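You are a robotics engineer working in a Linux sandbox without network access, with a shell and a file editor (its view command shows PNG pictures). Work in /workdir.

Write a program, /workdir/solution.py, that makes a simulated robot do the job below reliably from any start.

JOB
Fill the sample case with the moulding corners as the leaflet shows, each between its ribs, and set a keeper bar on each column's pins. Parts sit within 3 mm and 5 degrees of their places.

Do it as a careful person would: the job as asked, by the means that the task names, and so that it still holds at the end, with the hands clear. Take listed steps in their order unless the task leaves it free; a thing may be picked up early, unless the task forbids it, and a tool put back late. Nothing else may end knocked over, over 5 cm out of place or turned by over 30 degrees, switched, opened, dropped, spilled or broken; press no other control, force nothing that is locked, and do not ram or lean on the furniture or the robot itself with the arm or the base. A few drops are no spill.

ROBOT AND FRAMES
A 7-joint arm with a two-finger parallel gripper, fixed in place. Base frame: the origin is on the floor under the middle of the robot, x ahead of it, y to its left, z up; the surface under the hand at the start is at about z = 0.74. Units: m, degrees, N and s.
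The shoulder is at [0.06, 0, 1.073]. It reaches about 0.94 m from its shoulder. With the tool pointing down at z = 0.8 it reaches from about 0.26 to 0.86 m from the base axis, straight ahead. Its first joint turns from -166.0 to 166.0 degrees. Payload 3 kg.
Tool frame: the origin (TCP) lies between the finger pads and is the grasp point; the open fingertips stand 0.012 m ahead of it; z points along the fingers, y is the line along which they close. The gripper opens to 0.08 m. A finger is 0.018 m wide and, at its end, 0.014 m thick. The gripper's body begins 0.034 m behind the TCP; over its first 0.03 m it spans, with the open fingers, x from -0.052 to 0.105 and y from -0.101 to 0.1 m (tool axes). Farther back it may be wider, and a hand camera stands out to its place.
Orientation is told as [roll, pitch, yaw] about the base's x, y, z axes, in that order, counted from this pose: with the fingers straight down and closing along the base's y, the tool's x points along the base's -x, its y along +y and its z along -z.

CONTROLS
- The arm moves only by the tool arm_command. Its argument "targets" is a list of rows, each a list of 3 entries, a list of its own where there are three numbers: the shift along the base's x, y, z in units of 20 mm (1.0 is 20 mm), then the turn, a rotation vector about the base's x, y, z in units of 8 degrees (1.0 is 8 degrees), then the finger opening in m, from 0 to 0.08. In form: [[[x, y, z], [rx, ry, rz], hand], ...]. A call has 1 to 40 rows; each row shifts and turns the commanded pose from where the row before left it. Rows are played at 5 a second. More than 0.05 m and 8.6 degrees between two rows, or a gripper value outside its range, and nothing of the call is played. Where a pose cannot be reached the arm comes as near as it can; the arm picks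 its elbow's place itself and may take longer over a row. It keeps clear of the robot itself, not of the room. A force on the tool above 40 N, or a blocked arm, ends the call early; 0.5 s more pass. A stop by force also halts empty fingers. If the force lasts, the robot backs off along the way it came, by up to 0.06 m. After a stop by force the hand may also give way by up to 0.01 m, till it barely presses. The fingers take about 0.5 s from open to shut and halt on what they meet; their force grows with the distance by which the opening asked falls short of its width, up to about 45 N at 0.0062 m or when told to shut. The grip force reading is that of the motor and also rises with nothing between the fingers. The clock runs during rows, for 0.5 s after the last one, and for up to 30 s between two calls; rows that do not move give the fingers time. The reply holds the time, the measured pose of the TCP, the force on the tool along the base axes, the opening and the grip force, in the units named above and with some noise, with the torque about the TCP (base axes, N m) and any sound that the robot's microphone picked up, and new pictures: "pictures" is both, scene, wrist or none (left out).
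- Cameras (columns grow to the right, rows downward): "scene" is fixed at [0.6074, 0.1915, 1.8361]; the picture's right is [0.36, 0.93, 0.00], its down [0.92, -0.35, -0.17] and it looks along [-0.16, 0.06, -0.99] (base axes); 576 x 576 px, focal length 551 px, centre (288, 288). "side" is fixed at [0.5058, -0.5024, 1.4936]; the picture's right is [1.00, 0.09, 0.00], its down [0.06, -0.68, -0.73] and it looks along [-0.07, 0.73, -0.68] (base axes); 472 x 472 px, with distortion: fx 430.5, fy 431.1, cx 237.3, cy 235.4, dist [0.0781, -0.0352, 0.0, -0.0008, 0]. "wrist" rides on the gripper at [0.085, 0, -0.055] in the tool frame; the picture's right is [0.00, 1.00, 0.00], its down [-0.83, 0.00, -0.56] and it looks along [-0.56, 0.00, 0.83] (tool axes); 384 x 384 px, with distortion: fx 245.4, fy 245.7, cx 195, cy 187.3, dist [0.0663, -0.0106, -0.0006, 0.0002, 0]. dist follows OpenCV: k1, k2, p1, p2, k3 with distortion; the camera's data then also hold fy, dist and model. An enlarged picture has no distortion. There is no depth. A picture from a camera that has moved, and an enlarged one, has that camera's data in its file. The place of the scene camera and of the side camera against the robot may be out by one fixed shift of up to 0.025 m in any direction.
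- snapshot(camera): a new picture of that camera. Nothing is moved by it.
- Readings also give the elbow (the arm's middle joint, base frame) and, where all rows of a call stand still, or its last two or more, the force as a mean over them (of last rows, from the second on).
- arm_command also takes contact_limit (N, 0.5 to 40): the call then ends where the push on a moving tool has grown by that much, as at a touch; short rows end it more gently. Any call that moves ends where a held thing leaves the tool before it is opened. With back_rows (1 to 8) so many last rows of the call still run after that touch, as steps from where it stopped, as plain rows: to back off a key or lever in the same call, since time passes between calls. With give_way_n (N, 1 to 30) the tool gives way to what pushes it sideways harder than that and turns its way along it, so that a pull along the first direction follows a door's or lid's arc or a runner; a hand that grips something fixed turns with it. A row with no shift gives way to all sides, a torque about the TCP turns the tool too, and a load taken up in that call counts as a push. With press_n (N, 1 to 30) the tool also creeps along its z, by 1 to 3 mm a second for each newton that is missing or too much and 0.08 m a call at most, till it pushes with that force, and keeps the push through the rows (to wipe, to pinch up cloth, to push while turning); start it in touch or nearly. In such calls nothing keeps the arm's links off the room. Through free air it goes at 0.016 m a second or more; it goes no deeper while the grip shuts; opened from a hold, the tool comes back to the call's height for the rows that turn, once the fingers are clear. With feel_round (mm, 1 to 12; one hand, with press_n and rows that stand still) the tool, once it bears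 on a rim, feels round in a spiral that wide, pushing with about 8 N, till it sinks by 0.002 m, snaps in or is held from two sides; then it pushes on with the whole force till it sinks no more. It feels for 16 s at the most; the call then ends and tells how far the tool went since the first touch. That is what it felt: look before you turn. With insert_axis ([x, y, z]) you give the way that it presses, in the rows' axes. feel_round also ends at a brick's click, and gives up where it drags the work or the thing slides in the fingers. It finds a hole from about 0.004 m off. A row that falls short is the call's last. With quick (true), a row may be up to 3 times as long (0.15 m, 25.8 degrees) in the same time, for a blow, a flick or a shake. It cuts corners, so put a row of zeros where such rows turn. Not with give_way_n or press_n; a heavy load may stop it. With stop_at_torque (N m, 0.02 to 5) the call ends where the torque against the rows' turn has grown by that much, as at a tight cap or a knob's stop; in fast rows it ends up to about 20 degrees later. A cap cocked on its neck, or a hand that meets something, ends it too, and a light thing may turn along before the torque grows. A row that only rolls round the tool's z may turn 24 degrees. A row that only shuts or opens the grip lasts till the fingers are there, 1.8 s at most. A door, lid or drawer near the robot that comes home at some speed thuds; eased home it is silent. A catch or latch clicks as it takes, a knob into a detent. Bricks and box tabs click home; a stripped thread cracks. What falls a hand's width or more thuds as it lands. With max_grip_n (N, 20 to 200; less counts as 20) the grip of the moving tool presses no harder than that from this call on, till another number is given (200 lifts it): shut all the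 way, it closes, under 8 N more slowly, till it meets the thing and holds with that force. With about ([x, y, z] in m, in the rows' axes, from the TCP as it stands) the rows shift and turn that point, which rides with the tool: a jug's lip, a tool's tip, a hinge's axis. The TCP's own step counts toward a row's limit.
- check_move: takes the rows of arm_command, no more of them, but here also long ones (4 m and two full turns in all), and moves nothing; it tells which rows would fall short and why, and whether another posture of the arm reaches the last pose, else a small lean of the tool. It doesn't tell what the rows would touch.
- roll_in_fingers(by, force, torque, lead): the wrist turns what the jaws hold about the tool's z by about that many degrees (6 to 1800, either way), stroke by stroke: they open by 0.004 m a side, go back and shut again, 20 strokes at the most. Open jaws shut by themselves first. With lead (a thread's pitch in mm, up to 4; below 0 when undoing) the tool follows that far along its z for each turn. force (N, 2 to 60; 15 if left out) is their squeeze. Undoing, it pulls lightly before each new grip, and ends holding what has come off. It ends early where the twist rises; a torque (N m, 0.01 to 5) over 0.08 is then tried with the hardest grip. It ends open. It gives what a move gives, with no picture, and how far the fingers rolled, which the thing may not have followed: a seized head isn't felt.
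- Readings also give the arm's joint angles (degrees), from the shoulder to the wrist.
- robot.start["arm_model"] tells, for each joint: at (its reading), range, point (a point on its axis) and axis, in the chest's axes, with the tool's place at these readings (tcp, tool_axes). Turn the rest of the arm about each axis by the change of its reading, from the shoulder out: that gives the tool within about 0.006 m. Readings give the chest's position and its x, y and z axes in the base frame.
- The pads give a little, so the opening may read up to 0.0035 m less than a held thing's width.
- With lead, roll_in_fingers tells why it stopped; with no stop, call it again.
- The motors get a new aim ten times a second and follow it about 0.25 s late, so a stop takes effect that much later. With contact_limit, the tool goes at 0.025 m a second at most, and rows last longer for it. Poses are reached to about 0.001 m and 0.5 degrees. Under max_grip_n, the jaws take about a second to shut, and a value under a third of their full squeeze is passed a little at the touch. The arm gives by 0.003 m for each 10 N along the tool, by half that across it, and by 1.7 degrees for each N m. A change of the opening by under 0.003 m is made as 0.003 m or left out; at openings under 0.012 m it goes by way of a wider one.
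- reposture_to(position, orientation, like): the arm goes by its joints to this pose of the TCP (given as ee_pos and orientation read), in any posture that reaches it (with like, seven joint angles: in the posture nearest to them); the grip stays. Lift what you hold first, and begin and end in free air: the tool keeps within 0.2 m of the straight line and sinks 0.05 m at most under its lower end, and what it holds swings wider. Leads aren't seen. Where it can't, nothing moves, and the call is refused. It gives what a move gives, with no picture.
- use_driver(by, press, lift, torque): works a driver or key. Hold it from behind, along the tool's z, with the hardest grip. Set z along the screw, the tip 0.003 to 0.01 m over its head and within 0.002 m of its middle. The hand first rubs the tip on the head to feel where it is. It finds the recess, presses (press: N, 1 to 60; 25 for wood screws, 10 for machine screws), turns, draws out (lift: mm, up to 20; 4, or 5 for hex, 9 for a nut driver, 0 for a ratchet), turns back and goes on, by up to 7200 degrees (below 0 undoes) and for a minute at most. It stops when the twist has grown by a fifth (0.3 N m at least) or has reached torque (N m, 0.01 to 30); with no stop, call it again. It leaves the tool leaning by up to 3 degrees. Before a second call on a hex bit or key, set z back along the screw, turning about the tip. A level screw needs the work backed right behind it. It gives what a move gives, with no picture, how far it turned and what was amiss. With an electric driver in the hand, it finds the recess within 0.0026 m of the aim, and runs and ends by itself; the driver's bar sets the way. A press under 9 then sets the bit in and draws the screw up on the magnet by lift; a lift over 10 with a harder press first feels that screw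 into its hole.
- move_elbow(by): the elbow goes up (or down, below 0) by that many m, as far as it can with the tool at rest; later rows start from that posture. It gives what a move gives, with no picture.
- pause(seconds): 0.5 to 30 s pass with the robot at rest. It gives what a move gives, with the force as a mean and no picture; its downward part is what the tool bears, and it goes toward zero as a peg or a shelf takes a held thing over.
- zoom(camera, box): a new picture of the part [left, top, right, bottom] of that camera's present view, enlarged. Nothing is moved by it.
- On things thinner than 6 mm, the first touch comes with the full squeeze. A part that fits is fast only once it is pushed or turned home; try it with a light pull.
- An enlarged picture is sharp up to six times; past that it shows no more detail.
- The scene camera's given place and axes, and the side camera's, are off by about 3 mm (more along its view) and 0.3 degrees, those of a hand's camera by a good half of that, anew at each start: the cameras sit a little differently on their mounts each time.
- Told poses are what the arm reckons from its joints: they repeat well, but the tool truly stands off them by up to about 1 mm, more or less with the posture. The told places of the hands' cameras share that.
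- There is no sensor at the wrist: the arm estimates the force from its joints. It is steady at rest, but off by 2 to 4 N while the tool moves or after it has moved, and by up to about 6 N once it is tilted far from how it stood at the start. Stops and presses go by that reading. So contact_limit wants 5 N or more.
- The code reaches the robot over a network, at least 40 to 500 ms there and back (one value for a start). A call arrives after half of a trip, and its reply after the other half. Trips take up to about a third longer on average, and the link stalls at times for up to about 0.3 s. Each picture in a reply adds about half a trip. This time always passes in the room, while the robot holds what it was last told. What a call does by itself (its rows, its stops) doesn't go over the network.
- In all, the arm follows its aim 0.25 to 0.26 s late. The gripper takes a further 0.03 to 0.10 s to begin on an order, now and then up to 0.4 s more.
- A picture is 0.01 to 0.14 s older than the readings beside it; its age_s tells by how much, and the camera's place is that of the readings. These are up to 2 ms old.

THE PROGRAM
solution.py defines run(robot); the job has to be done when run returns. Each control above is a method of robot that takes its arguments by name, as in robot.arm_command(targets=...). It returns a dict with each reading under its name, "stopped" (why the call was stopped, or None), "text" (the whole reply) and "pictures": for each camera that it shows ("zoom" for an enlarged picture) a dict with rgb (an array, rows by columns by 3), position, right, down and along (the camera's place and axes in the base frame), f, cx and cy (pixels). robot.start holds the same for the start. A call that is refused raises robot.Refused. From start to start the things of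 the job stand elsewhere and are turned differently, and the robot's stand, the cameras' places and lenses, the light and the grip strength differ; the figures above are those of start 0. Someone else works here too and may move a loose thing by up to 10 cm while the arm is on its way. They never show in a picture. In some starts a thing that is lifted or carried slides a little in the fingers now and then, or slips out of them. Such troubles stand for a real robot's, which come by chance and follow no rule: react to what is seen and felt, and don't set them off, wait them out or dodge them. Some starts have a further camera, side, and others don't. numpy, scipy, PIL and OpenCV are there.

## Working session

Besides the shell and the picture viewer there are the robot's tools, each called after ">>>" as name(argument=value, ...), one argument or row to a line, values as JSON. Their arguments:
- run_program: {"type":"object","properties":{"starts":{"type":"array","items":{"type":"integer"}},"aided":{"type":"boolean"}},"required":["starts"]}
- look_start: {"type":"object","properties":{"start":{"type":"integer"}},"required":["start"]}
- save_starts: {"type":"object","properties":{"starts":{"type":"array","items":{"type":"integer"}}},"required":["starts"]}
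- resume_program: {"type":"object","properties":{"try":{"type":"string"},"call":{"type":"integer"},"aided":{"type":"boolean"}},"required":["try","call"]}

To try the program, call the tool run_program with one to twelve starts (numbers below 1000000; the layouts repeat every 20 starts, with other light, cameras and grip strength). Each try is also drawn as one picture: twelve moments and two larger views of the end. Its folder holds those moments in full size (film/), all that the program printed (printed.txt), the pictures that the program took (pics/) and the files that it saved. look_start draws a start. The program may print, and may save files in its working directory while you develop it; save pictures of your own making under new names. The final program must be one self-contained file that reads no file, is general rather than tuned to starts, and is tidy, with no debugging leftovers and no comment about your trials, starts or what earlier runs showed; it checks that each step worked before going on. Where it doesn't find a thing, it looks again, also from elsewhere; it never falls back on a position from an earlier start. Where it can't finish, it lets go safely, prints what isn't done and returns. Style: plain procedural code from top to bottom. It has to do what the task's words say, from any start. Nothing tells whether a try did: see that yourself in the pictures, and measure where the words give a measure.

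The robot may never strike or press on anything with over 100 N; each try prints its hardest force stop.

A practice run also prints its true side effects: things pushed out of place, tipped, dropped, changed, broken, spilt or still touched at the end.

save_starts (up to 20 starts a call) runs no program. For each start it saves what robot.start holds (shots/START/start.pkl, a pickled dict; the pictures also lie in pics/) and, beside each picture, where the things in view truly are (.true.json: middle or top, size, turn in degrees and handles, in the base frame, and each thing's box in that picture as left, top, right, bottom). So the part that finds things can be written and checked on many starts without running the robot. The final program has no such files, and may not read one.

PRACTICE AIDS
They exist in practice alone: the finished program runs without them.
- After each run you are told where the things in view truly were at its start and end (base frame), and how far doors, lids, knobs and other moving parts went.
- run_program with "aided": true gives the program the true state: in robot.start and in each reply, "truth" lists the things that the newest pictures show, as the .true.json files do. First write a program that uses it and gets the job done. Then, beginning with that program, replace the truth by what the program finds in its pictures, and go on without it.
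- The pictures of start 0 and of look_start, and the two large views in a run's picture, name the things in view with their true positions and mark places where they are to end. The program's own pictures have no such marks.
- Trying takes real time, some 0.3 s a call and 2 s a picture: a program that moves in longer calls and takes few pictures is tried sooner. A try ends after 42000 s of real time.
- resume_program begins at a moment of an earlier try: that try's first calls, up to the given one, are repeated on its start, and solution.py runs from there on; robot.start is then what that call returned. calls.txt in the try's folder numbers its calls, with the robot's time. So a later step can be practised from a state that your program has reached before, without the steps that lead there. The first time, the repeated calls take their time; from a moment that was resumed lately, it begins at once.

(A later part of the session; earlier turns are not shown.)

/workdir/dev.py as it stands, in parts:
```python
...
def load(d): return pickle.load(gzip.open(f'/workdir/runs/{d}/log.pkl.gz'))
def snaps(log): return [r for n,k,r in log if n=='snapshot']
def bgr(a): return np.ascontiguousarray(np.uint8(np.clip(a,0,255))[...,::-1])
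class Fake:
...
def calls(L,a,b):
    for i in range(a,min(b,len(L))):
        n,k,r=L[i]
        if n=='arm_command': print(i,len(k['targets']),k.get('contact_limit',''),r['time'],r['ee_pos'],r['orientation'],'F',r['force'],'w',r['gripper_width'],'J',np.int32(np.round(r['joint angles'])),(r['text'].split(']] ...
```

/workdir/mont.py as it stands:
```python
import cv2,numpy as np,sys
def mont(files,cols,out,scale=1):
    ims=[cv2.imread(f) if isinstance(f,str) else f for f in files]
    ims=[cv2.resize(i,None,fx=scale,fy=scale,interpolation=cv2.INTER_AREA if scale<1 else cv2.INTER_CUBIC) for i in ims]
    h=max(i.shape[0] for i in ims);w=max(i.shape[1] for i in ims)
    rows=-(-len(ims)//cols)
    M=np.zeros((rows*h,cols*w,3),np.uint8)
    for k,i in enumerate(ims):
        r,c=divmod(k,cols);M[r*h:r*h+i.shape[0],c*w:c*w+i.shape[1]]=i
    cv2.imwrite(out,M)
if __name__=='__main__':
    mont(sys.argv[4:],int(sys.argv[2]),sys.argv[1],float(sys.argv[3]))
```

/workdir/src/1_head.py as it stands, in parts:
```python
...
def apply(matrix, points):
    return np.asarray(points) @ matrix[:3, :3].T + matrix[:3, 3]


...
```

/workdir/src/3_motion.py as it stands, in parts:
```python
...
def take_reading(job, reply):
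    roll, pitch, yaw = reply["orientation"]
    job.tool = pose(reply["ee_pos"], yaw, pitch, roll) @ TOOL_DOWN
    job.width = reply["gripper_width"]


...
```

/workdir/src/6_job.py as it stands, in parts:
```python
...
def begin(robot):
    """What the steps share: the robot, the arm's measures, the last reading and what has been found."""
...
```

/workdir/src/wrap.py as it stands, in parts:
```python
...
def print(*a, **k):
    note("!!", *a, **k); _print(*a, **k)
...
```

```bash
cd /workdir && python -c "
from dev import *
L=load('009_start13')
print(L[0][2]['arm_model'])
print(L[0][2]['text'])
job=begin(Fake(L[0][2]))
print(job.shoulder, job.arm_length, job.wrist)
last=None
for i,(n,k,r) in enumerate(L):
    if n=='arm_command':
        take_reading(job,r)
        local = apply(inv(job.tool), job.shoulder)
        span = np.hypot(norm(local[:2]) - norm(job.wrist[:2]), local[2] - job.wrist[2])
        J=np.int32(np.round(r['joint angles']))
        if last is None or abs(J-last).max()>12:
            print(i,np.round(r['ee_pos'],3),np.int32(r['orientation']),round(span,3),J,np.round(r['elbow'],2)); last=J
"
```

```text
{'at': [49.1, -0.78, 0.62, 128.85, -0.11, 51.98, 49.7], 'range': [[-164.0, 164.0], [-99.0, 99.0], [-164.0, 164.0], [6.0, 174.0], [-164.0, 164.0], [-33.0, 179.0], [-209.0, 119.0]], 'point': [[0.06, 0.0, 0.0], [0.06, 0.0, 0.0], [0.0572, -0.0032, 0.316], [0.1105, 0.0597, 0.3171], [0.3389, 0.3291, 0.1453], [0.3389, 0.3291, 0.1453], [0.3958, 0.3961, 0.0382]], 'axis': [[0.0, 0.0, 1.0], [-0.7558, 0.6548, 0.0], [-0.0089, -0.0103, 0.9999], [-0.7629, 0.6466, -0.0001], [0.5091, 0.6005, -0.6166], [-0.7636, 0.6457, -0.0017], [0.0008, -0.0017, -1.0]], 'slides': [False, False, False, False, False, False, False], 'tcp': [0.3959, 0.396, -0.0618], 'tool_axes': [[-1.0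, -0.0015, -0.0008], [-0.0015, 1.0, -0.0017], [0.0008, -0.0017, -1.0]]}
time: 0.0
ee_pos: [0.3958, 0.396, 1.0112]
orientation: [-0.1, 0.0, 0.1]
force: [0.0, 0.0, 0.0]
moment: [0.0, 0.0, 0.0]
gripper_width: 0.0799
grip_force: 0.0
joint angles: [49.1, -0.8, 0.6, 128.8, -0.1, 52.0, 49.7]
elbow: [0.1109, 0.06, 1.3901]
chest position: [0.0001, -0.0001, 1.0729]
chest axes: [[1.0, 0.0, 0.0], [0.0, 1.0, 0.0], [0.0, 0.0, 1.0]]
[ 0.0601 -0.0001  1.0729] 0.7193558859183832 [ 0.0569 -0.0672 -0.207 ]
1 [0.438 0.006 0.971] [ 0 19  0] 0.385 [ 25 -10 -24 143  -4  67   4] [ 0.09 -0.02  1.4 ]
3 [0.491 0.041 0.849] [  0   0 -49] 0.345 [ 27   7 -20 150   6  23  51] [0.18 0.03 1.38]
5 [0.41  0.002 0.837] [ 0 20  0] 0.338 [ 19   5 -18 152   2  44  -1] [0.17 0.01 1.38]
7 [ 0.432 -0.056  0.848] [ 0  0 50] 0.289 [ 13   0 -22 160   0  20 -59] [ 0.14 -0.01  1.39]
9 [0.444 0.045 0.848] [  0   0 130] 0.299 [  20    1  -13  159    1   20 -125] [0.15 0.01 1.39]
11 [ 0.546 -0.001  1.017] [  0 -20   0] 0.349 [  5 -14  -6 150  -2  24   1] [ 0.07 -0.01  1.4 ]
14 [0.336 0.3   0.914] [ 0 14  0] 0.363 [ 25  -3  19 146  15  48  33] [0.1  0.05 1.39]
16 [0.446 0.3   0.914] [ 0 15  0] 0.451 [ 21  10  15 130   8  53  30] [0.18 0.07 1.37]
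18 [0.556 0.3   0.914] [ 0 15  0] 0.544 [ 19  24  11 109   3  61  28] [0.24 0.08 1.33]
20 [ 0.557 -0.3    0.914] [ 0 15  0] 0.546 [-18  24 -12 108  -3  61 -28] [ 0.25 -0.08  1.33]
22 [ 0.448 -0.3    0.914] [ 0 15  0] 0.452 [-20  10 -16 129  -7  54 -31] [ 0.18 -0.07  1.37]
24 [ 0.338 -0.3    0.914] [ 0 14  0] 0.364 [-24  -3 -20 146 -15  48 -33] [ 0.1  -0.05  1.39]
26 [0.393 0.247 0.842] [  0   0 134] 0.329 [ 29   6   7 153  -3  21 -96] [0.15 0.06 1.38]
28 [0.392 0.247 0.77 ] [  0   0 135] 0.341 [ 31  20   4 151  -9  10 -92] [0.22 0.1  1.34]
31 [0.526 0.125 0.824] [  0   0 135] 0.397 [  14   16    1  140   -1   23 -119] [0.22 0.04 1.35]
41 [ 0.327 -0.248  0.842] [  0   0 -45] 0.277 [-14   0 -30 163   0  18   2] [ 0.12 -0.06  1.39]
43 [ 0.326 -0.247  0.77 ] [  0   0 -45] 0.29 [-24  17 -10 158  36   6 -25] [ 0.21 -0.08  1.35]
46 [0.478 0.125 0.825] [  0   0 134] 0.351 [  12   11    5  149   -2   20 -117] [0.2  0.04 1.37]
48 [0.478 0.124 0.794] [  0   6 135] 0.347 [  22   17   -7  149  -18   12 -102] [0.22 0.06 1.35]
56 [0.473 0.248 0.842] [  0   0 135] 0.396 [  24   14    6  141   -3   26 -102] [0.2  0.07 1.36]
61 [0.43  0.124 0.825] [  0   0 134] 0.305 [  16    6    3  158   -1   16 -116] [0.17 0.04 1.38]
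71 [ 0.392 -0.199  0.842] [  0   0 135] 0.3 [  -8    3  -22  158    3   19 -169] [ 0.15 -0.04  1.38]
73 [ 0.393 -0.198  0.769] [  0   0 135] 0.316 [ -17   18   -9  155   20    8 -181] [ 0.22 -0.06  1.35]
76 [0.381 0.124 0.824] [  0   0 135] 0.26 [  17    1    4  166    0   13 -115] [0.14 0.03 1.39]
86 [0.553 0.353 0.842] [  0   0 135] 0.52 [ 30  29   5 115  -4  37 -98] [0.25 0.12 1.31]
90 [0.335 0.124 0.824] [  0   0 135] 0.217 [  19   -4    6  173    2   11 -112] [0.12 0.03 1.39]
96 [0.334 0.124 0.78 ] [  0   0 135] 0.229 [  25    9   -3  171   -9    0 -104] [0.18 0.05 1.37]
98 [0.334 0.124 0.841] [  0   0 135] 0.214 [  22   -9    3  174    0   15 -110] [0.09 0.02 1.4 ]
100 [ 0.487 -0.352  0.842] [  0   0 -44] 0.466 [-37  22  -2 126   1  31   4] [ 0.22 -0.12  1.33]
104 [0.526 0.023 0.824] [  0   0 134] 0.382 [ -39   19   37  142  -28   25 -112] [ 0.22 -0.06  1.35]
115 [0.311 0.245 0.842] [  0   0 135] 0.264 [ -20   -5   68  165   14   18 -101] [0.09 0.07 1.39]
117 [0.311 0.246 0.77 ] [  0   0 135] 0.281 [  1  20  30 157 -60  12 -46] [0.24 0.04 1.34]
119 [0.477 0.023 0.824] [  0   0 135] 0.332 [ -45   14   42  152  -27   20 -112] [ 0.2  -0.05  1.37]
121 [0.476 0.024 0.794] [  0   4 135] 0.328 [-32  18  28 150 -49  16 -94] [ 0.22 -0.06  1.35]
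127 [0.476 0.023 0.842] [  0   4 134] 0.32 [ -43    8   42  154  -27   19 -110] [ 0.18 -0.03  1.38]
129 [ 0.55  -0.2    0.842] [  0   0 135] 0.443 [ -58   24   34  130  -24   32 -141] [ 0.2  -0.14  1.34]
134 [0.428 0.023 0.825] [  0   0 135] 0.284 [ -46    6   46  161  -17   16 -120] [ 0.17 -0.02  1.38]
136 [0.429 0.023 0.793] [  0   0 135] 0.289 [ -38   15   32  158  -40   12 -102] [ 0.2  -0.05  1.36]
142 [0.428 0.022 0.842] [  0   0 135] 0.283 [ -55    0   58  162   -1   18 -131] [0.14 0.   1.39]
144 [0.39  0.352 0.842] [  0   0 135] 0.395 [ -5  22  48 139 -34  30 -64] [0.23 0.05 1.35]
146 [0.391 0.35  0.77 ] [  0   0 135] 0.405 [  4  33  36 135 -48  24 -54] [0.28 0.06 1.3 ]
149 [0.38  0.024 0.825] [  0   0 135] 0.237 [ -53   -3   61  170   11   12 -138] [0.13 0.02 1.39]
151 [0.381 0.023 0.793] [  0   0 135] 0.245 [-52  12  42 164 -52  11 -94] [ 0.18 -0.06  1.37]
157 [0.38  0.023 0.842] [  0   0 135] 0.235 [-116   13  110  168  -37   20 -106] [ 0.11 -0.07  1.39]
159 [ 0.326 -0.352  0.842] [  0  -4 -44] 0.337 [-97  11  39 151 -24  17   9] [ 0.1  -0.13  1.37]
161 [ 0.326 -0.351  0.771] [  0  -4 -44] 0.351 [-81  24  19 146 -46   9  27] [ 0.12 -0.2   1.33]
164 [ 0.327 -0.321  0.825] [  0  -5 -30] 0.316 [-77  10  24 155 -10  11 -14] [ 0.12 -0.12  1.37]
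166 [ 0.314 -0.285  0.894] [  0   9 -54] 0.333 [-76  -5  28 152   5  42   3] [ 0.11 -0.03  1.39]
168 [ 0.308 -0.302  0.894] [ 0  9 15] 0.32 [-71  -6  23 155 -11  36 -54] [ 0.1  -0.03  1.4 ]
170 [ 0.32  -0.313  0.894] [ 0 10 85] 0.295 [ -69   -6   19  159  -15   20 -121] [ 0.1  -0.03  1.4 ]
172 [ 0.337 -0.356  0.843] [  0  -4 -37] 0.349 [-68  10  14 149  -4  17 -13] [ 0.13 -0.11  1.37]
174 [ 0.336 -0.356  0.77 ] [  0  -4 -37] 0.363 [-62  23   7 147 -11   7  -8] [ 0.16 -0.17  1.33]
176 [0.334 0.021 0.825] [  0  -5 135] 0.202 [ -43  -10   57  173   42   20 -162] [0.1  0.06 1.39]
178 [0.333 0.022 0.793] [  0  -5 135] 0.209 [ -84  -22  108  167   75   27 -185] [0.12 0.15 1.36]
184 [0.332 0.024 0.842] [  0  -5 135] 0.198 [ -54  -30   76  171   63   38 -175] [0.04 0.16 1.36]
186 [0.469 0.35  0.842] [  0   0 135] 0.45 [ -75  -45  116  125   60   49 -134] [0.07 0.26 1.27]
191 [ 0.524 -0.078  0.824] [  0   0 135] 0.385 [-116  -43  113  137   64   44 -188] [0.23 0.18 1.28]
201 [ 0.389 -0.307  0.843] [  0   0 135] 0.362 [-156  -23  119  144   43   31 -209] [0.24 0.   1.35]
205 [ 0.379 -0.316  0.895] [  0  10 -54] 0.4 [-141  -54   94  135   59   71  -32] [0.31 0.1  1.26]
207 [ 0.373 -0.332  0.896] [ 0 10 15] 0.389 [-139  -45   96  139   48   53  -93] [0.29 0.09 1.29]
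209 [ 0.386 -0.343  0.895] [ 0  9 85] 0.364 [-141  -26  102  145   37   29 -154] [0.23 0.03 1.35]
211 [ 0.39  -0.305  0.842] [  0   0 135] 0.363 [-164  -19  126  145   34   28 -203] [ 0.22 -0.02  1.36]
215 [ 0.379 -0.316  0.895] [  0  10 -55] 0.4 [-141  -53   94  135   58   71  -31] [0.31 0.1  1.26]
217 [ 0.374 -0.332  0.896] [ 0 10 15] 0.39 [-139  -45   97  138   48   54  -93] [0.29 0.09 1.29]
219 [ 0.387 -0.344  0.894] [ 0 10 84] 0.364 [-141  -26  102  145   37   29 -155] [0.23 0.03 1.35]
221 [ 0.389 -0.306  0.842] [  0   0 135] 0.363 [-164  -18  126  145   34   28 -202] [ 0.22 -0.02  1.36]
225 [ 0.378 -0.317  0.895] [  0   9 -55] 0.4 [-141  -54   94  135   59   71  -31] [0.31 0.1  1.26]
227 [ 0.373 -0.333  0.895] [ 0  9 15] 0.388 [-139  -45   97  139   48   53  -93] [0.29 0.09 1.29]
229 [ 0.386 -0.344  0.895] [ 0 10 85] 0.364 [-141  -26  102  145   36   29 -154] [0.23 0.03 1.35]
231 [ 0.389 -0.306  0.842] [  0   0 135] 0.361 [-163  -19  126  146   34   27 -202] [ 0.22 -0.02  1.36]
235 [ 0.379 -0.317  0.895] [  0  10 -55] 0.401 [-142  -54   94  135   58   72  -31] [0.31 0.1  1.26]
237 [ 0.373 -0.333  0.895] [ 0  9 15] 0.389 [-139  -45   97  139   48   53  -93] [0.29 0.09 1.29]
239 [ 0.387 -0.344  0.895] [ 0  9 85] 0.365 [-141  -27  102  144   38   30 -155] [0.23 0.04 1.35]
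241 [ 0.39  -0.306  0.842] [  0   0 135] 0.362 [-163  -19  126  145   34   28 -202] [ 0.22 -0.02  1.36]
245 [ 0.379 -0.317  0.895] [  0  10 -54] 0.401 [-141  -53   94  135   58   71  -31] [0.31 0.1  1.26]
247 [ 0.373 -0.332  0.895] [ 0  9 15] 0.387 [-138  -45   96  139   48   53  -93] [0.29 0.09 1.29]
249 [ 0.387 -0.343  0.896] [ 0 10 85] 0.363 [-141  -26  102  145   37   29 -154] [0.23 0.04 1.35]
251 [ 0.39  -0.306  0.842] [  0   0 135] 0.363 [-162  -19  125  145   34   28 -202] [ 0.22 -0.02  1.36]
255 [ 0.379 -0.317  0.896] [  0  10 -54] 0.401 [-141  -53   94  135   58   71  -32] [0.31 0.09 1.26]
257 [ 0.373 -0.333  0.894] [ 0  9 15] 0.388 [-139  -45   97  139   48   53  -93] [0.29 0.09 1.29]
259 [ 0.387 -0.344  0.895] [ 0  9 85] 0.364 [-141  -26  102  144   37   29 -155] [0.23 0.03 1.35]
261 [ 0.39  -0.307  0.842] [  0   0 135] 0.364 [-164  -19  126  145   34   28 -203] [ 0.22 -0.02  1.36]
265 [ 0.379 -0.316  0.895] [  0  10 -55] 0.4 [-141  -53   94  135   58   71  -31] [0.31 0.1  1.26]
267 [ 0.373 -0.333  0.895] [ 0 10 15] 0.39 [-139  -45   97  138   48   54  -93] [0.29 0.09 1.29]
269 [ 0.386 -0.344  0.895] [ 0  9 85] 0.364 [-141  -26  102  145   38   29 -155] [0.23 0.03 1.35]
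271 [ 0.39  -0.306  0.842] [  0   0 135] 0.363 [-164  -19  126  145   34   28 -203] [ 0.22 -0.02  1.36]
275 [ 0.378 -0.316  0.895] [  0  10 -55] 0.4 [-141  -54   94  135   59   71  -31] [0.31 0.1  1.26]
277 [ 0.374 -0.333  0.895] [ 0 10 15] 0.389 [-139  -45   97  139   48   53  -93] [0.29 0.09 1.29]
279 [ 0.386 -0.344  0.895] [ 0 10 85] 0.365 [-141  -26  102  145   37   29 -154] [0.23 0.03 1.35]
281 [ 0.39  -0.305  0.842] [  0   0 135] 0.362 [-164  -18  126  145   34   28 -203] [ 0.22 -0.03  1.36]
285 [ 0.379 -0.316  0.895] [  0   9 -55] 0.399 [-141  -53   94  135   59   71  -31] [0.31 0.1  1.26]
287 [ 0.374 -0.333  0.895] [ 0  9 15] 0.39 [-139  -45   97  138   48   54  -93] [0.29 0.09 1.29]
289 [ 0.387 -0.344  0.895] [ 0 10 85] 0.363 [-141  -26  102  145   37   29 -154] [0.23 0.03 1.35]
291 [ 0.39  -0.306  0.843] [  0   0 135] 0.364 [-164  -18  126  145   34   28 -202] [ 0.22 -0.02  1.36]
```

```bash
cd /workdir && python -c "
from dev import *
for d in ['008_start4','009_start1','009_start8','009_start14']:
    L=load(d)
    J=np.array([r['joint angles'] for n,k,r in L if n=='arm_command'])
    print(d,J.min(0).round(),J.max(0).round())
L=load('009_start13'); calls(L,88,100)
"
cp solution.py /tmp/sol_keep.py
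cat > solution.py <<'E'
import numpy as np
def run(robot):
    def show(n,r): print(n,r['time'],r['ee_pos'],r['orientation'],r['joint angles'],r['elbow'],r.get('stopped'),r['text'].split(']]')[-1].strip()[:200])
    show('s',robot.start)
    for i in range(2):
        try: show('elbow',robot.move_elbow(by=0.3))
        except robot.Refused as e: print(e)
    r=robot.arm_command(targets=[[[0,0,1],[0,0,0],0.08]]*5); show('up',r)
    b=np.degrees(np.arctan2(r['ee_pos'][1],r['ee_pos'][0]-.06))
    try: show('rep',robot.reposture_to(position=r['ee_pos'],orientation=r['orientation'],like=[b,0,0,140,0,40,b-r['orientation'][2]]))
    except robot.Refused as e: print(e)
    r=robot.arm_command(targets=[[[0,0,0],[0,0,0],0.08]]*2); show('still',r)
E
```

```text
008_start4 [ -16.   13.   -0.   51.  -43.    1. -146.] [ 77.  73.  41. 145.  11.  81.  90.]
009_start1 [-140.  -49.  -26.   92.  -58.    7. -209.] [ 68.  47. 155. 166.  57.  69.  70.]
009_start8 [ -17.    0.  -10.   59.  -45.    3. -138.] [ 77.  66.  49. 152.  11.  77.  96.]
009_start14 [ -57.   -6.  -27.   61.  -34.   19. -156.] [ 25.  63.  34. 142.  29.  79.  86.]
88 9 8 146.6 [0.5526, 0.352, 0.7693] [0.1, -0.5, 135.0] F [0.6, -0.6, 0.0] w 0.0323 J [ 31  38   5 113  -5  29 -96] 
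89 1  147.7 [0.5526, 0.3521, 0.7693] [0.1, -0.5, 135.0] F [0.5, -0.6, 0.0] w 0.0133 J [ 31  38   5 113  -5  29 -96] 
90 17  151.7 [0.3347, 0.1237, 0.8245] [0.0, -0.1, 135.0] F [-1.3, 0.8, -1.2] w 0.0133 J [  19   -4    6  173    2   11 -112] 
92 6 8 154.2 [0.3344, 0.1234, 0.7926] [0.0, -0.1, 135.0] F [-0.6, -1.0, -0.5] w 0.0133 J [  20    6    3  172   -5    3 -107] 
94 2  155.6 [0.3346, 0.1235, 0.7897] [0.2, 0.4, 135.0] F [-0.7, -0.2, -1.5] w 0.0133 J [  23    6   -1  172   -8    2 -104] 
95 2  156.6 [0.3338, 0.1244, 0.7876] [0.2, 0.4, 135.0] F [-0.9, -0.5, -1.0] w 0.0133 J [  24    7   -2  171   -9    2 -104] 
96 9 7 158.7 [0.3336, 0.124, 0.7802] [0.2, 0.4, 135.0] F [-0.4, -0.5, -1.7] w 0.0133 J [  25    9   -3  171   -9    0 -104] stops so far: 1, the hardest at 46 N
stopped in row 8: the force on the tool passed its limit at 46 N (the readings are from after the stop); the commanded pose is now the measured one
97 1  159.6 [0.3335, 0.1241, 0.78] [0.3, 0.4, 135.0] F [-0.4, -0.3, -1.8] w 0.0203 J [  25    9   -3  171   -9    0 -104] stops so far: 1, the hardest at 46 N
98 6  161.4 [0.3337, 0.124, 0.8412] [0.3, 0.4, 135.0] F [-0.1, 0.1, -1.6] w 0.0203 J [  22   -9    3  174    0   15 -110] stops so far: 1, the hardest at 46 N
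```

>>> resume_program(
  try="009_start13",
  call=186,
)

```text
start 13: the program ran to its end; ended at 321 s after 5 calls; force stops 1, the hardest at 46 N; side effects: none; picture: runs/010_start13/film.png
truly, at the start (base frame, m): flat black corner sample middle [0.4, 0.223, 0.76], turned -90.0 degrees; flat white corner sample middle [0.318, -0.223, 0.76], turned 90.0 degrees; flat gold corner sample middle [0.48, 0.223, 0.76], turned -90.0 degrees; flat red corner sample middle [0.4, -0.223, 0.76], turned -90.0 degrees; flat brown corner sample middle [0.56, 0.328, 0.76], turned -90.0 degrees; keeper bar middle [0.437, 0.412, 0.757], turned -90.0 degrees; round red corner sample middle [0.479, -0.328, 0.76], turned 90.0 degrees; round brown corner sample middle [0.319, 0.223, 0.76], turned -90.0 degrees; round black corner sample middle [0.559, -0.223, 0.76], turned -90.0 degrees; round gold corner sample middle [0.399, 0.328, 0.76], turned -90.0 degrees; round white corner sample middle [0.319, -0.328, 0.76], turned 90.0 degrees; keeper bar middle [0.437, -0.398, 0.757], turned -90.0 degrees; stepped white corner sample middle [0.477, 0.328, 0.76], turned -90.0 degrees; stepped gold corner sample middle [0.397, -0.328, 0.76], turned -90.0 degrees; stepped brown corner sample middle [0.557, 0.223, 0.76], turned -90.0 degrees; stepped black corner sample middle [0.321, 0.328, 0.76], turned 90.0 degrees
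truly, at the end (base frame, m): flat black corner sample middle [0.534, 0.099, 0.77], turned -90.0 degrees; flat white corner sample middle [0.486, 0.1, 0.77], turned -90.0 degrees; flat gold corner sample middle [0.438, 0.099, 0.77], turned -90.0 degrees; flat red corner sample middle [0.39, 0.1, 0.77], turned -90.0 degrees; flat brown corner sample middle [0.341, 0.099, 0.77], turned -90.0 degrees; keeper bar middle [0.437, 0.412, 0.757], turned -90.0 degrees; round red corner sample middle [0.533, 0.0, 0.77], turned -90.0 degrees; round brown corner sample middle [0.484, 0.0, 0.77], turned -90.0 degrees; round black corner sample middle [0.436, -0.001, 0.77], turned -90.0 degrees; round gold corner sample middle [0.388, 0.0, 0.77], turned -90.0 degrees; round white corner sample middle [0.34, 0.0, 0.77], turned -90.0 degrees; keeper bar middle [0.437, -0.398, 0.757], turned -90.0 degrees; stepped white corner sample middle [0.477, 0.328, 0.76], turned -90.0 degrees; stepped gold corner sample middle [0.397, -0.328, 0.76], turned -90.0 degrees; stepped brown corner sample middle [0.557, 0.223, 0.76], turned -90.0 degrees; stepped black corner sample middle [0.321, 0.328, 0.76], turned 90.0 degrees
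s 311.5 [0.4696, 0.3498, 0.8418] [-0.5, -0.9, 135.3] [-75.4, -45.2, 116.0, 125.3, 59.5, 48.9, -133.8] [0.0689, 0.2601, 1.27] None stops so far: 1, the hardest at 46 N
elbow 313.1 [0.4708, 0.3488, 0.8422] [-0.7, -0.9, 135.3] [-108.5, -23.6, 150.3, 129.2, 24.0, 31.7, -112.1] [0.1598, 0.169, 1.334] None stops so far: 1, the hardest at 46 N
elbow 314.2 [0.47, 0.349, 0.8422] [-0.7, -0.9, 135.3] [-121.0, -21.3, 162.2, 129.8, 14.7, 30.0, -105.6] [0.1779, 0.148, 1.339] None stops so far: 1, the hardest at 46 N
up 315.8 [0.4703, 0.3485, 0.9416] [-0.7, -0.9, 135.3] [-99.5, -10.9, 139.4, 128.8, 11.9, 42.9, -103.5] [0.133, 0.111, 1.3711] None stops so far: 1, the hardest at 46 N
rep 320.4 [0.4707, 0.3483, 0.9414] [-0.6, -1.1, 135.1] [35.5, 8.4, 4.6, 128.9, 0.7, 42.3, -95.5] [0.1601, 0.0791, 1.374] None stops so far: 1, the hardest at 46 N
still 321.4 [0.4708, 0.3483, 0.9417] [-0.6, -1.1, 135.1] [35.4, 8.3, 4.7, 128.9, 0.7, 42.2, -95.5] [0.1601, 0.0791, 1.374] None stops so far: 1, the hardest at 46 N
```

```bash
cd /workdir && cp /tmp/sol_keep.py solution.py && tail -75 runs/009_start8/dev.txt | cut -c1-170; grep -B3 -A1 "steer [12]\.[0-9]" runs/009_start14/dev.txt | cut -c1-170
```

```text
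   check stepped black corner m 0.41 off 0.8 [-0.6 -0.1 -0.2] [ 0.  -0.   0.2]
stepped red corner [  70.6 -222.8  -10.1] yaw 135.1 tilt 0.3 m 0.71 d 0.5 grip [42. 11. 18.] 0.0 0.0 0.04
   w 21.0 held m 0.65 [0.2 0.1 0. ] [ 0.1 -0.1  0.2]
   w 21.0 held m 0.69 [0.3 0.  0.1] [ 0.  -0.1 -0. ]
   case m 0.60 [-0.2 -0.1 -0.2] [ 0. -0. -0.] steer 0.7 down [-0.6 -0.1  0.8] [ 0.2  0.1 -0.1]
   check stepped red corner m 0.62 off 0.9 [-0.8 -0.1 -0.3] [ 0.  -0.1 -0.1]
   check flat black corner m 0.57 off 0.4 [-0.  -0.3 -0.2] [0.1 0.  0.2]
   check flat white corner m 0.64 off 0.5 [ 0.4  0.1 -0.1] [-0.   0.   0.1]
   check flat gold corner m 0.74 off 0.4 [-0.3  0.1 -0.3] [ 0.  -0.1 -0.1]
   check flat red corner m 0.76 off 1.3 [ 0.9  0.6 -0.2] [-0.  -0.  -0.2]
   check flat brown corner m 0.54 off 1.5 [-0.6  1.3 -0.4] [ 0.   0.  -0.4]
   check round red corner m 0.70 off 0.9 [ 0.6  0.3 -0.2] [ 0.   0.1 -0.3]
   check round brown corner m 0.53 off 0.3 [-0.1 -0.2 -0. ] [-0.   0.1  0.1]
   check round black corner m 0.45 off 1.1 [ 0.6 -0.1  0. ] [-0.  -0.  -0.4]
   check round gold corner m 0.67 off 0.1 [ 0.  -0.1 -0.1] [ 0. -0. -0.]
   check round white corner m 0.56 off 0.6 [ 0.5 -0.2  0.3] [-0.   0.   0.2]
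   check stepped white corner m 0.55 off 0.7 [-0.  -0.7 -0. ] [0.1 0.1 0.1]
   check stepped gold corner m 0.58 off 1.1 [-0.2 -0.6 -0.1] [ 0.   0.  -0.4]
   check stepped brown corner m 0.59 off 0.7 [ 0.2 -0.2 -0.5] [ 0.1  0.  -0.1]
   check stepped black corner m 0.57 off 0.7 [-0.5 -0.  -0.2] [ 0.  -0.1  0.1]
   check stepped red corner m 0.63 off 0.7 [-0.5 -0.3  0.1] [-0.1 -0.1 -0.2]
keeper bar for the flat column [ -0.9 412.3 -10.6] yaw 0.0 tilt 1.1 m 0.87 d 0.8 grip [-73.   0.  13.] 0.0 0.0 0.031
   w 12.0 held m 0.72 [0.1 0.4 0.1] [-0.   0.   0.1]
   w 12.0 held m 0.76 [-0.5 -0.3 -0.1] [ 0.   0.1 -0. ]
   case m 0.60 [-0.2  0.1 -0.4] [-0. -0.  0.] steer 0.7 down [ 0.2 -0.4  0.3] [-0.1 -0.1 -0. ]
   check keeper bar for the flat column m 0.74 off 0.6 [-0.3 -0.2 -0.4] [ 0.  -0.  -0.1]
keeper bar for the round column [   1.2 -397.9  -10.9] yaw -0.0 tilt 0.2 m 0.86 d 0.9 grip [-73.   0.  13.] 0.0 0.0 0.023
   w 12.0 held m 0.67 [ 0.4 -0.1  0.1] [ 0. -0. -0.]
   w 12.0 held m 0.69 [-0.1 -0.2 -0.1] [ 0. -0. -0.]
   case m 0.51 [ 0.1  0.1 -0. ] [0. 0. 0.] steer 1.1 down [ 0.3  0.7 -0.6] [-0.2 -0.   0.2]
   check keeper bar for the round column m 0.76 off 0.6 [ 0.3  0.5 -0.1] [-0.  0. -0.]
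keeper bar for the stepped column [   1.3 -435.8  -11.1] yaw 0.0 tilt 0.5 m 0.86 d 0.7 grip [-73.   0.  13.] 0.0 0.0 0.031
   w 12.0 held m 0.69 [ 0.  -0.5  0.1] [ 0.  -0.  -0.1]
   w 12.0 held m 0.68 [ 0.3  0.8 -0. ] [-0. -0.  0.]
   case m 0.61 [-0.1  0.2 -0.2] [ 0.  0. -0.] steer 0.8 down [ 0.9  0.  -0.3] [ 0.  -0.2  0.1]
   check keeper bar for the stepped column m 0.75 off 0.7 [ 0.4  0.1 -0.2] [ 0.  -0.  -0.1]
   check flat black corner m 0.46 off 0.7 [ 0.1 -0.6 -0.2] [0.1 0.1 0.5]
   check flat white corner m 0.60 off 0.7 [ 0.6 -0.1 -0.3] [-0.1  0.   0.3]
   check flat gold corner m 0.73 off 0.6 [-0.2  0.1 -0.5] [ 0.  -0.2 -0.1]
   check flat red corner m 0.73 off 1.5 [ 1.1  0.5 -0.2] [-0.  -0.  -0.3]
   check flat brown corner m 0.54 off 4.5 [-0.5  0.7  4.4] [-5.5  0.4 -0.5]
   check round red corner m 0.67 off 1.0 [ 0.5  0.4 -0.2] [ 0.   0.1 -0.4]
   check round brown corner m 0.49 off 0.4 [-0.1 -0.3 -0.1] [-0.   0.1  0.1]
   check round black corner m 0.40 off 1.2 [ 0.8 -0.  -0.1] [-0.1 -0.1 -0.4]
   check round gold corner m 0.66 off 0.2 [ 0.  -0.1 -0.2] [0. 0. 0.]
   check round white corner m 0.53 off 0.7 [ 0.6 -0.3  0.2] [-0.1 -0.1  0.2]
   check stepped white corner m 0.52 off 0.6 [ 0.1 -0.6 -0.1] [ 0.  -0.   0.1]
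   check stepped gold corner m 0.59 off 1.2 [-0.1 -0.7 -0.1] [ 0.1  0.1 -0.4]
   check stepped brown corner m 0.49 off 0.7 [ 0.3 -0.3 -0.4] [ 0.2  0.1 -0. ]
   check stepped black corner m 0.45 off 0.8 [-0.6 -0.1 -0.2] [ 0.  -0.   0.2]
   check stepped red corner m 0.63 off 0.8 [-0.6 -0.3  0.1] [-0.1 -0.1 -0.2]
   check keeper bar for the flat column m 0.72 off 0.5 [-0.4 -0.  -0.2] [ 0.   0.  -0.1]
   check keeper bar for the round column m 0.71 off 1.1 [ 0.1  1.  -0.2] [ 0.2 -0.   0. ]
   check keeper bar for the stepped column m 0.70 off 0.7 [ 0.5  0.2 -0.3] [ 0.1 -0.  -0. ]
!! flat brown corner: it is no longer where it was
   found [-68.8  98.7  -0.4] yaw 134.6 tilt 0.4 0.5
   check flat black corner m 0.46 off 0.8 [ 0.  -0.6 -0.2] [0.1 0.1 0.6]
   check flat white corner m 0.59 off 0.6 [ 0.5 -0.1 -0.2] [-0.1 -0.   0.4]
   check flat gold corner m 0.72 off 0.7 [-0.4 -0.  -0.6] [ 0.  -0.2  0. ]
   check flat red corner m 0.73 off 1.4 [ 1.   0.7 -0.1] [-0.1 -0.  -0.3]
   check flat brown corner m 0.50 off 1.8 [-0.8  1.6 -0.4] [ 0.4  0.1 -0.4]
   check round red corner m 0.66 off 0.8 [ 0.4  0.3 -0.1] [ 0.1  0.2 -0.3]
   check round brown corner m 0.49 off 0.5 [-0.2 -0.3 -0.1] [-0.1  0.   0.1]
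   check round black corner m 0.39 off 1.1 [ 0.7 -0.1 -0.1] [-0.1 -0.1 -0.3]
   check round gold corner m 0.66 off 0.2 [-0.   0.  -0.1] [0.1 0.  0.1]
   check round white corner m 0.53 off 0.7 [ 0.6 -0.2  0.3] [-0.1 -0.1  0.3]
   check stepped white corner m 0.51 off 0.6 [-0.1 -0.5 -0. ] [ 0.1  0.1 -0. ]
   check stepped gold corner m 0.58 off 1.1 [-0.3 -0.6 -0.1] [ 0.1  0.1 -0.4]
   check stepped brown corner m 0.48 off 0.8 [ 0.1 -0.3 -0.5] [ 0.3  0.2 -0.1]
   check stepped black corner m 0.45 off 0.9 [-0.7 -0.  -0.1] [0.  0.  0.2]
   check stepped red corner m 0.64 off 0.9 [-0.7 -0.3  0.2] [-0.1 -0.1 -0.1]
   check keeper bar for the flat column m 0.71 off 0.6 [-0.4 -0.1 -0.1] [0.  0.1 0. ]
   check keeper bar for the round column m 0.69 off 1.3 [ 0.2  1.  -0.1] [0.3 0.  0.1]
   check keeper bar for the stepped column m 0.68 off 0.6 [ 0.5  0.1 -0. ] [ 0.1 -0.   0. ]
!! Done: the 15 corners and the 3 keeper bars are in place.
keeper bar for the round column [   0.2 -397.9  -11. ] yaw -0.0 tilt 0.5 m 0.86 d 1.0 grip [-73.   0.  13.] 0.0 0.0 0.023
   w 12.4 held m 0.63 [ 0.2 -0.1 -0.2] [ 0.   0.1 -0.1]
   w 12.4 held m 0.67 [-0.2  0.2 -0.2] [0. 0. 0.]
   case m 0.53 [-0.2 -0.1 -0.3] [-0.  -0.  -0.1] steer 2.6 down [ 0.3  0.1 -0.7] [-0.3  0.  -0.2]
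   check keeper bar for the round column m 0.74 off 0.8 [-0.3  0.1 -0.4] [-0.  -0.  -0.2]
```

```bash
cd /workdir && python -c "
from dev import *
L=load('009_start14')
idx=[i for i,(n,k,r) in enumerate(L) if n=='arm_command' and abs(r['gripper_width']-.0123)<.0005]
print(idx)
calls(L,idx[0],idx[-1]+2)
L=load('009_start8')
S=snaps(L)
mont([bgr(s['pictures']['wrist']['rgb']) for s in S[-4:]],'v/a.png',2) if False else None
im=[bgr(s['pictures']['wrist']['rgb']) for s in S[-4:]]
cv2.imwrite('v/a.png',cv2.resize(np.vstack([np.hstack(im[:2]),np.hstack(im[2:])]),None,fx=1.3,fy=1.3))
"
```

```text
[260, 261, 263, 265, 266, 267, 268, 269, 276, 277, 279, 281, 282, 283, 284, 285, 286, 293, 294, 296, 298, 299, 300, 301, 302]
260 1  437.8 [0.5638, 0.3627, 0.7649] [1.2, -0.4, 0.3] F [-1.2, 0.3, 3.3] w 0.0124 J [ 19  42  16 109 -20  31  48] 
261 18  442.1 [0.5631, 0.0505, 0.8353] [0.0, 0.1, 0.1] F [0.2, 0.8, 1.0] w 0.0124 J [-12  18  17 136 -12  27  14] 
263 5 8 444.2 [0.564, 0.0504, 0.814] [0.0, 0.1, 0.1] F [-0.6, 0.6, 1.1] w 0.0124 J [-11  22  15 135 -14  24  15] 
265 2  445.7 [0.5641, 0.0504, 0.8116] [-0.1, -0.6, 0.2] F [0.6, 0.5, 1.3] w 0.0124 J [-11  22  15 136 -14  23  16] 
266 2  446.7 [0.5641, 0.0504, 0.8096] [-0.1, -0.6, 0.1] F [1.1, 0.3, 1.6] w 0.0124 J [-11  22  15 136 -14  23  16] 
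267 2  447.7 [0.5642, 0.0502, 0.8095] [0.0, 0.2, 0.1] F [1.3, 0.5, 1.5] w 0.0124 J [-11  22  15 135 -14  24  15] 
268 2  448.7 [0.5641, 0.0502, 0.8096] [0.3, -0.2, 0.1] F [1.4, 0.4, 1.2] w 0.0124 J [-11  22  15 135 -14  23  15] 
269 14 7 451.9 [0.5639, 0.0508, 0.7929] [-0.1, -0.5, 0.2] F [-0.4, 0.0, 1.3] w 0.0124 J [-10  25  13 135 -16  21  17] stopped in row 13: the force on the tool changed by as much as was asked; the commanded pose now lies on the row's line, as far along as the tool got
270 1  452.9 [0.5639, 0.0508, 0.7929] [-0.1, -0.5, 0.2] F [-0.1, 0.1, 0.9] w 0.0192 J [-10  25  13 135 -16  21  17] 
271 5  454.5 [0.5634, 0.0499, 0.8433] [-0.1, -0.5, 0.2] F [-0.3, 0.1, -0.1] w 0.0192 J [-12  17  17 136 -11  27  13] 
273 16  458.6 [0.5653, -0.4478, 0.8428] [-0.7, 0.2, -0.2] F [-0.1, 1.7, -0.3] w 0.0232 J [-47  38   6  98  -6  44 -37] 
275 9 8 462.8 [0.5647, -0.447, 0.7646] [-0.4, -0.2, -0.2] F [-0.7, -0.2, 1.8] w 0.0232 J [-46  47   5  96  -6  37 -37] 
276 1  463.8 [0.5647, -0.4469, 0.7646] [-0.4, -0.3, -0.2] F [-1.2, 0.2, 1.8] w 0.0124 J [-46  47   5  96  -6  37 -37] 
277 21  468.6 [0.5643, -0.0485, 0.8355] [0.1, 0.2, 0.2] F [0.4, 0.3, 0.6] w 0.0124 J [-20  18  13 136  -9  27   1] 
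279 5 8 470.8 [0.5646, -0.049, 0.8144] [-0.3, 0.0, 0.2] F [-0.8, 0.7, 1.4] w 0.0124 J [-19  21  12 135 -11  24   2] 
281 2  472.2 [0.5631, -0.0499, 0.8108] [0.0, -0.4, -0.3] F [-0.8, 0.8, 2.1] w 0.0124 J [-19  22  12 136 -11  23   2] 
282 2  473.2 [0.5638, -0.0494, 0.8099] [0.2, -0.2, 0.1] F [0.0, 0.4, 1.3] w 0.0124 J [-19  22  12 136 -11  23   2] 
283 2  474.2 [0.5638, -0.0494, 0.8099] [0.2, -0.2, 0.1] F [-0.2, 0.3, 1.3] w 0.0124 J [-19  22  12 136 -11  23   2] 
284 2  475.2 [0.5638, -0.0494, 0.8099] [0.2, -0.2, 0.1] F [0.0, 0.2, 1.3] w 0.0124 J [-19  22  12 136 -11  23   2] 
285 2  476.2 [0.5638, -0.0494, 0.8087] [-0.1, 0.3, 0.1] F [-0.9, 0.3, 0.8] w 0.0124 J [-19  22  12 135 -11  24   2] 
286 14 7 479.9 [0.564, -0.0492, 0.7925] [-0.3, -0.1, -0.2] F [0.4, 0.9, 2.1] w 0.0124 J [-17  24  10 135 -12  21   4] stopped in row 14: the force on the tool changed by as much as was asked; the commanded pose now lies on the row's line, as far along as the tool got
287 1  480.9 [0.564, -0.0492, 0.7924] [-0.3, -0.1, -0.2] F [0.3, 1.0, 1.6] w 0.0192 J [-17  24  10 135 -12  21   4] 
288 6  482.7 [0.5633, -0.0493, 0.8429] [-0.3, -0.1, -0.2] F [-0.3, 0.6, -0.5] w 0.0192 J [-19  17  13 136  -9  27   1] 
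290 14  486.4 [0.5652, -0.4866, 0.8429] [0.3, -0.3, 0.1] F [1.2, 0.8, 0.5] w 0.0312 J [-49  43   6  90  -4  47 -42] 
292 9 8 490.7 [0.5644, -0.4851, 0.7647] [-0.1, -0.2, 0.1] F [1.2, -0.4, 1.1] w 0.0312 J [-48  51   4  88  -5  41 -41] 
293 1  491.7 [0.5644, -0.485, 0.7647] [-0.1, -0.3, 0.1] F [1.2, -0.3, 1.2] w 0.0124 J [-48  51   4  88  -5  41 -41] 
294 19  496.1 [0.5646, -0.1496, 0.8355] [0.1, 0.1, 0.1] F [0.2, -0.5, 0.3] w 0.0124 J [-26  20   9 132  -6  28 -12] 
296 5 8 498.3 [0.5643, -0.1499, 0.8144] [-0.4, -0.1, 0.1] F [-1.0, -0.2, -0.6] w 0.0124 J [-25  23   8 132  -8  25 -11] 
298 2  499.7 [0.564, -0.1498, 0.8114] [-0.1, -0.5, 0.1] F [0.2, 0.0, -0.1] w 0.0124 J [-25  23   8 132  -7  25 -12] 
299 2  500.7 [0.5645, -0.1501, 0.8096] [0.3, -0.2, 0.1] F [0.6, -1.0, -0.1] w 0.0124 J [-26  24   8 132  -7  25 -12] 
300 2  501.7 [0.5633, -0.1488, 0.8095] [-0.1, -0.4, 0.1] F [0.7, -1.2, -0.2] w 0.0124 J [-25  24   8 132  -7  24 -11] 
301 2  502.7 [0.5641, -0.1496, 0.8093] [-0.1, -0.4, 0.1] F [0.4, -1.5, 0.0] w 0.0124 J [-25  24   8 132  -7  24 -11] 
302 14 7 506.0 [0.5639, -0.1499, 0.7925] [0.0, 0.1, 0.1] F [-0.7, -0.6, 1.6] w 0.0124 J [-25  26   7 131  -8  23 -11] stopped in row 14: the force on the tool changed by as much as was asked; the commanded pose now lies on the row's line, as far along as the tool got
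303 1  507.0 [0.5639, -0.1499, 0.7925] [0.0, 0.1, 0.1] F [-0.5, -0.7, 1.0] w 0.0192 J [-25  26   7 131  -8  23 -11] 
```

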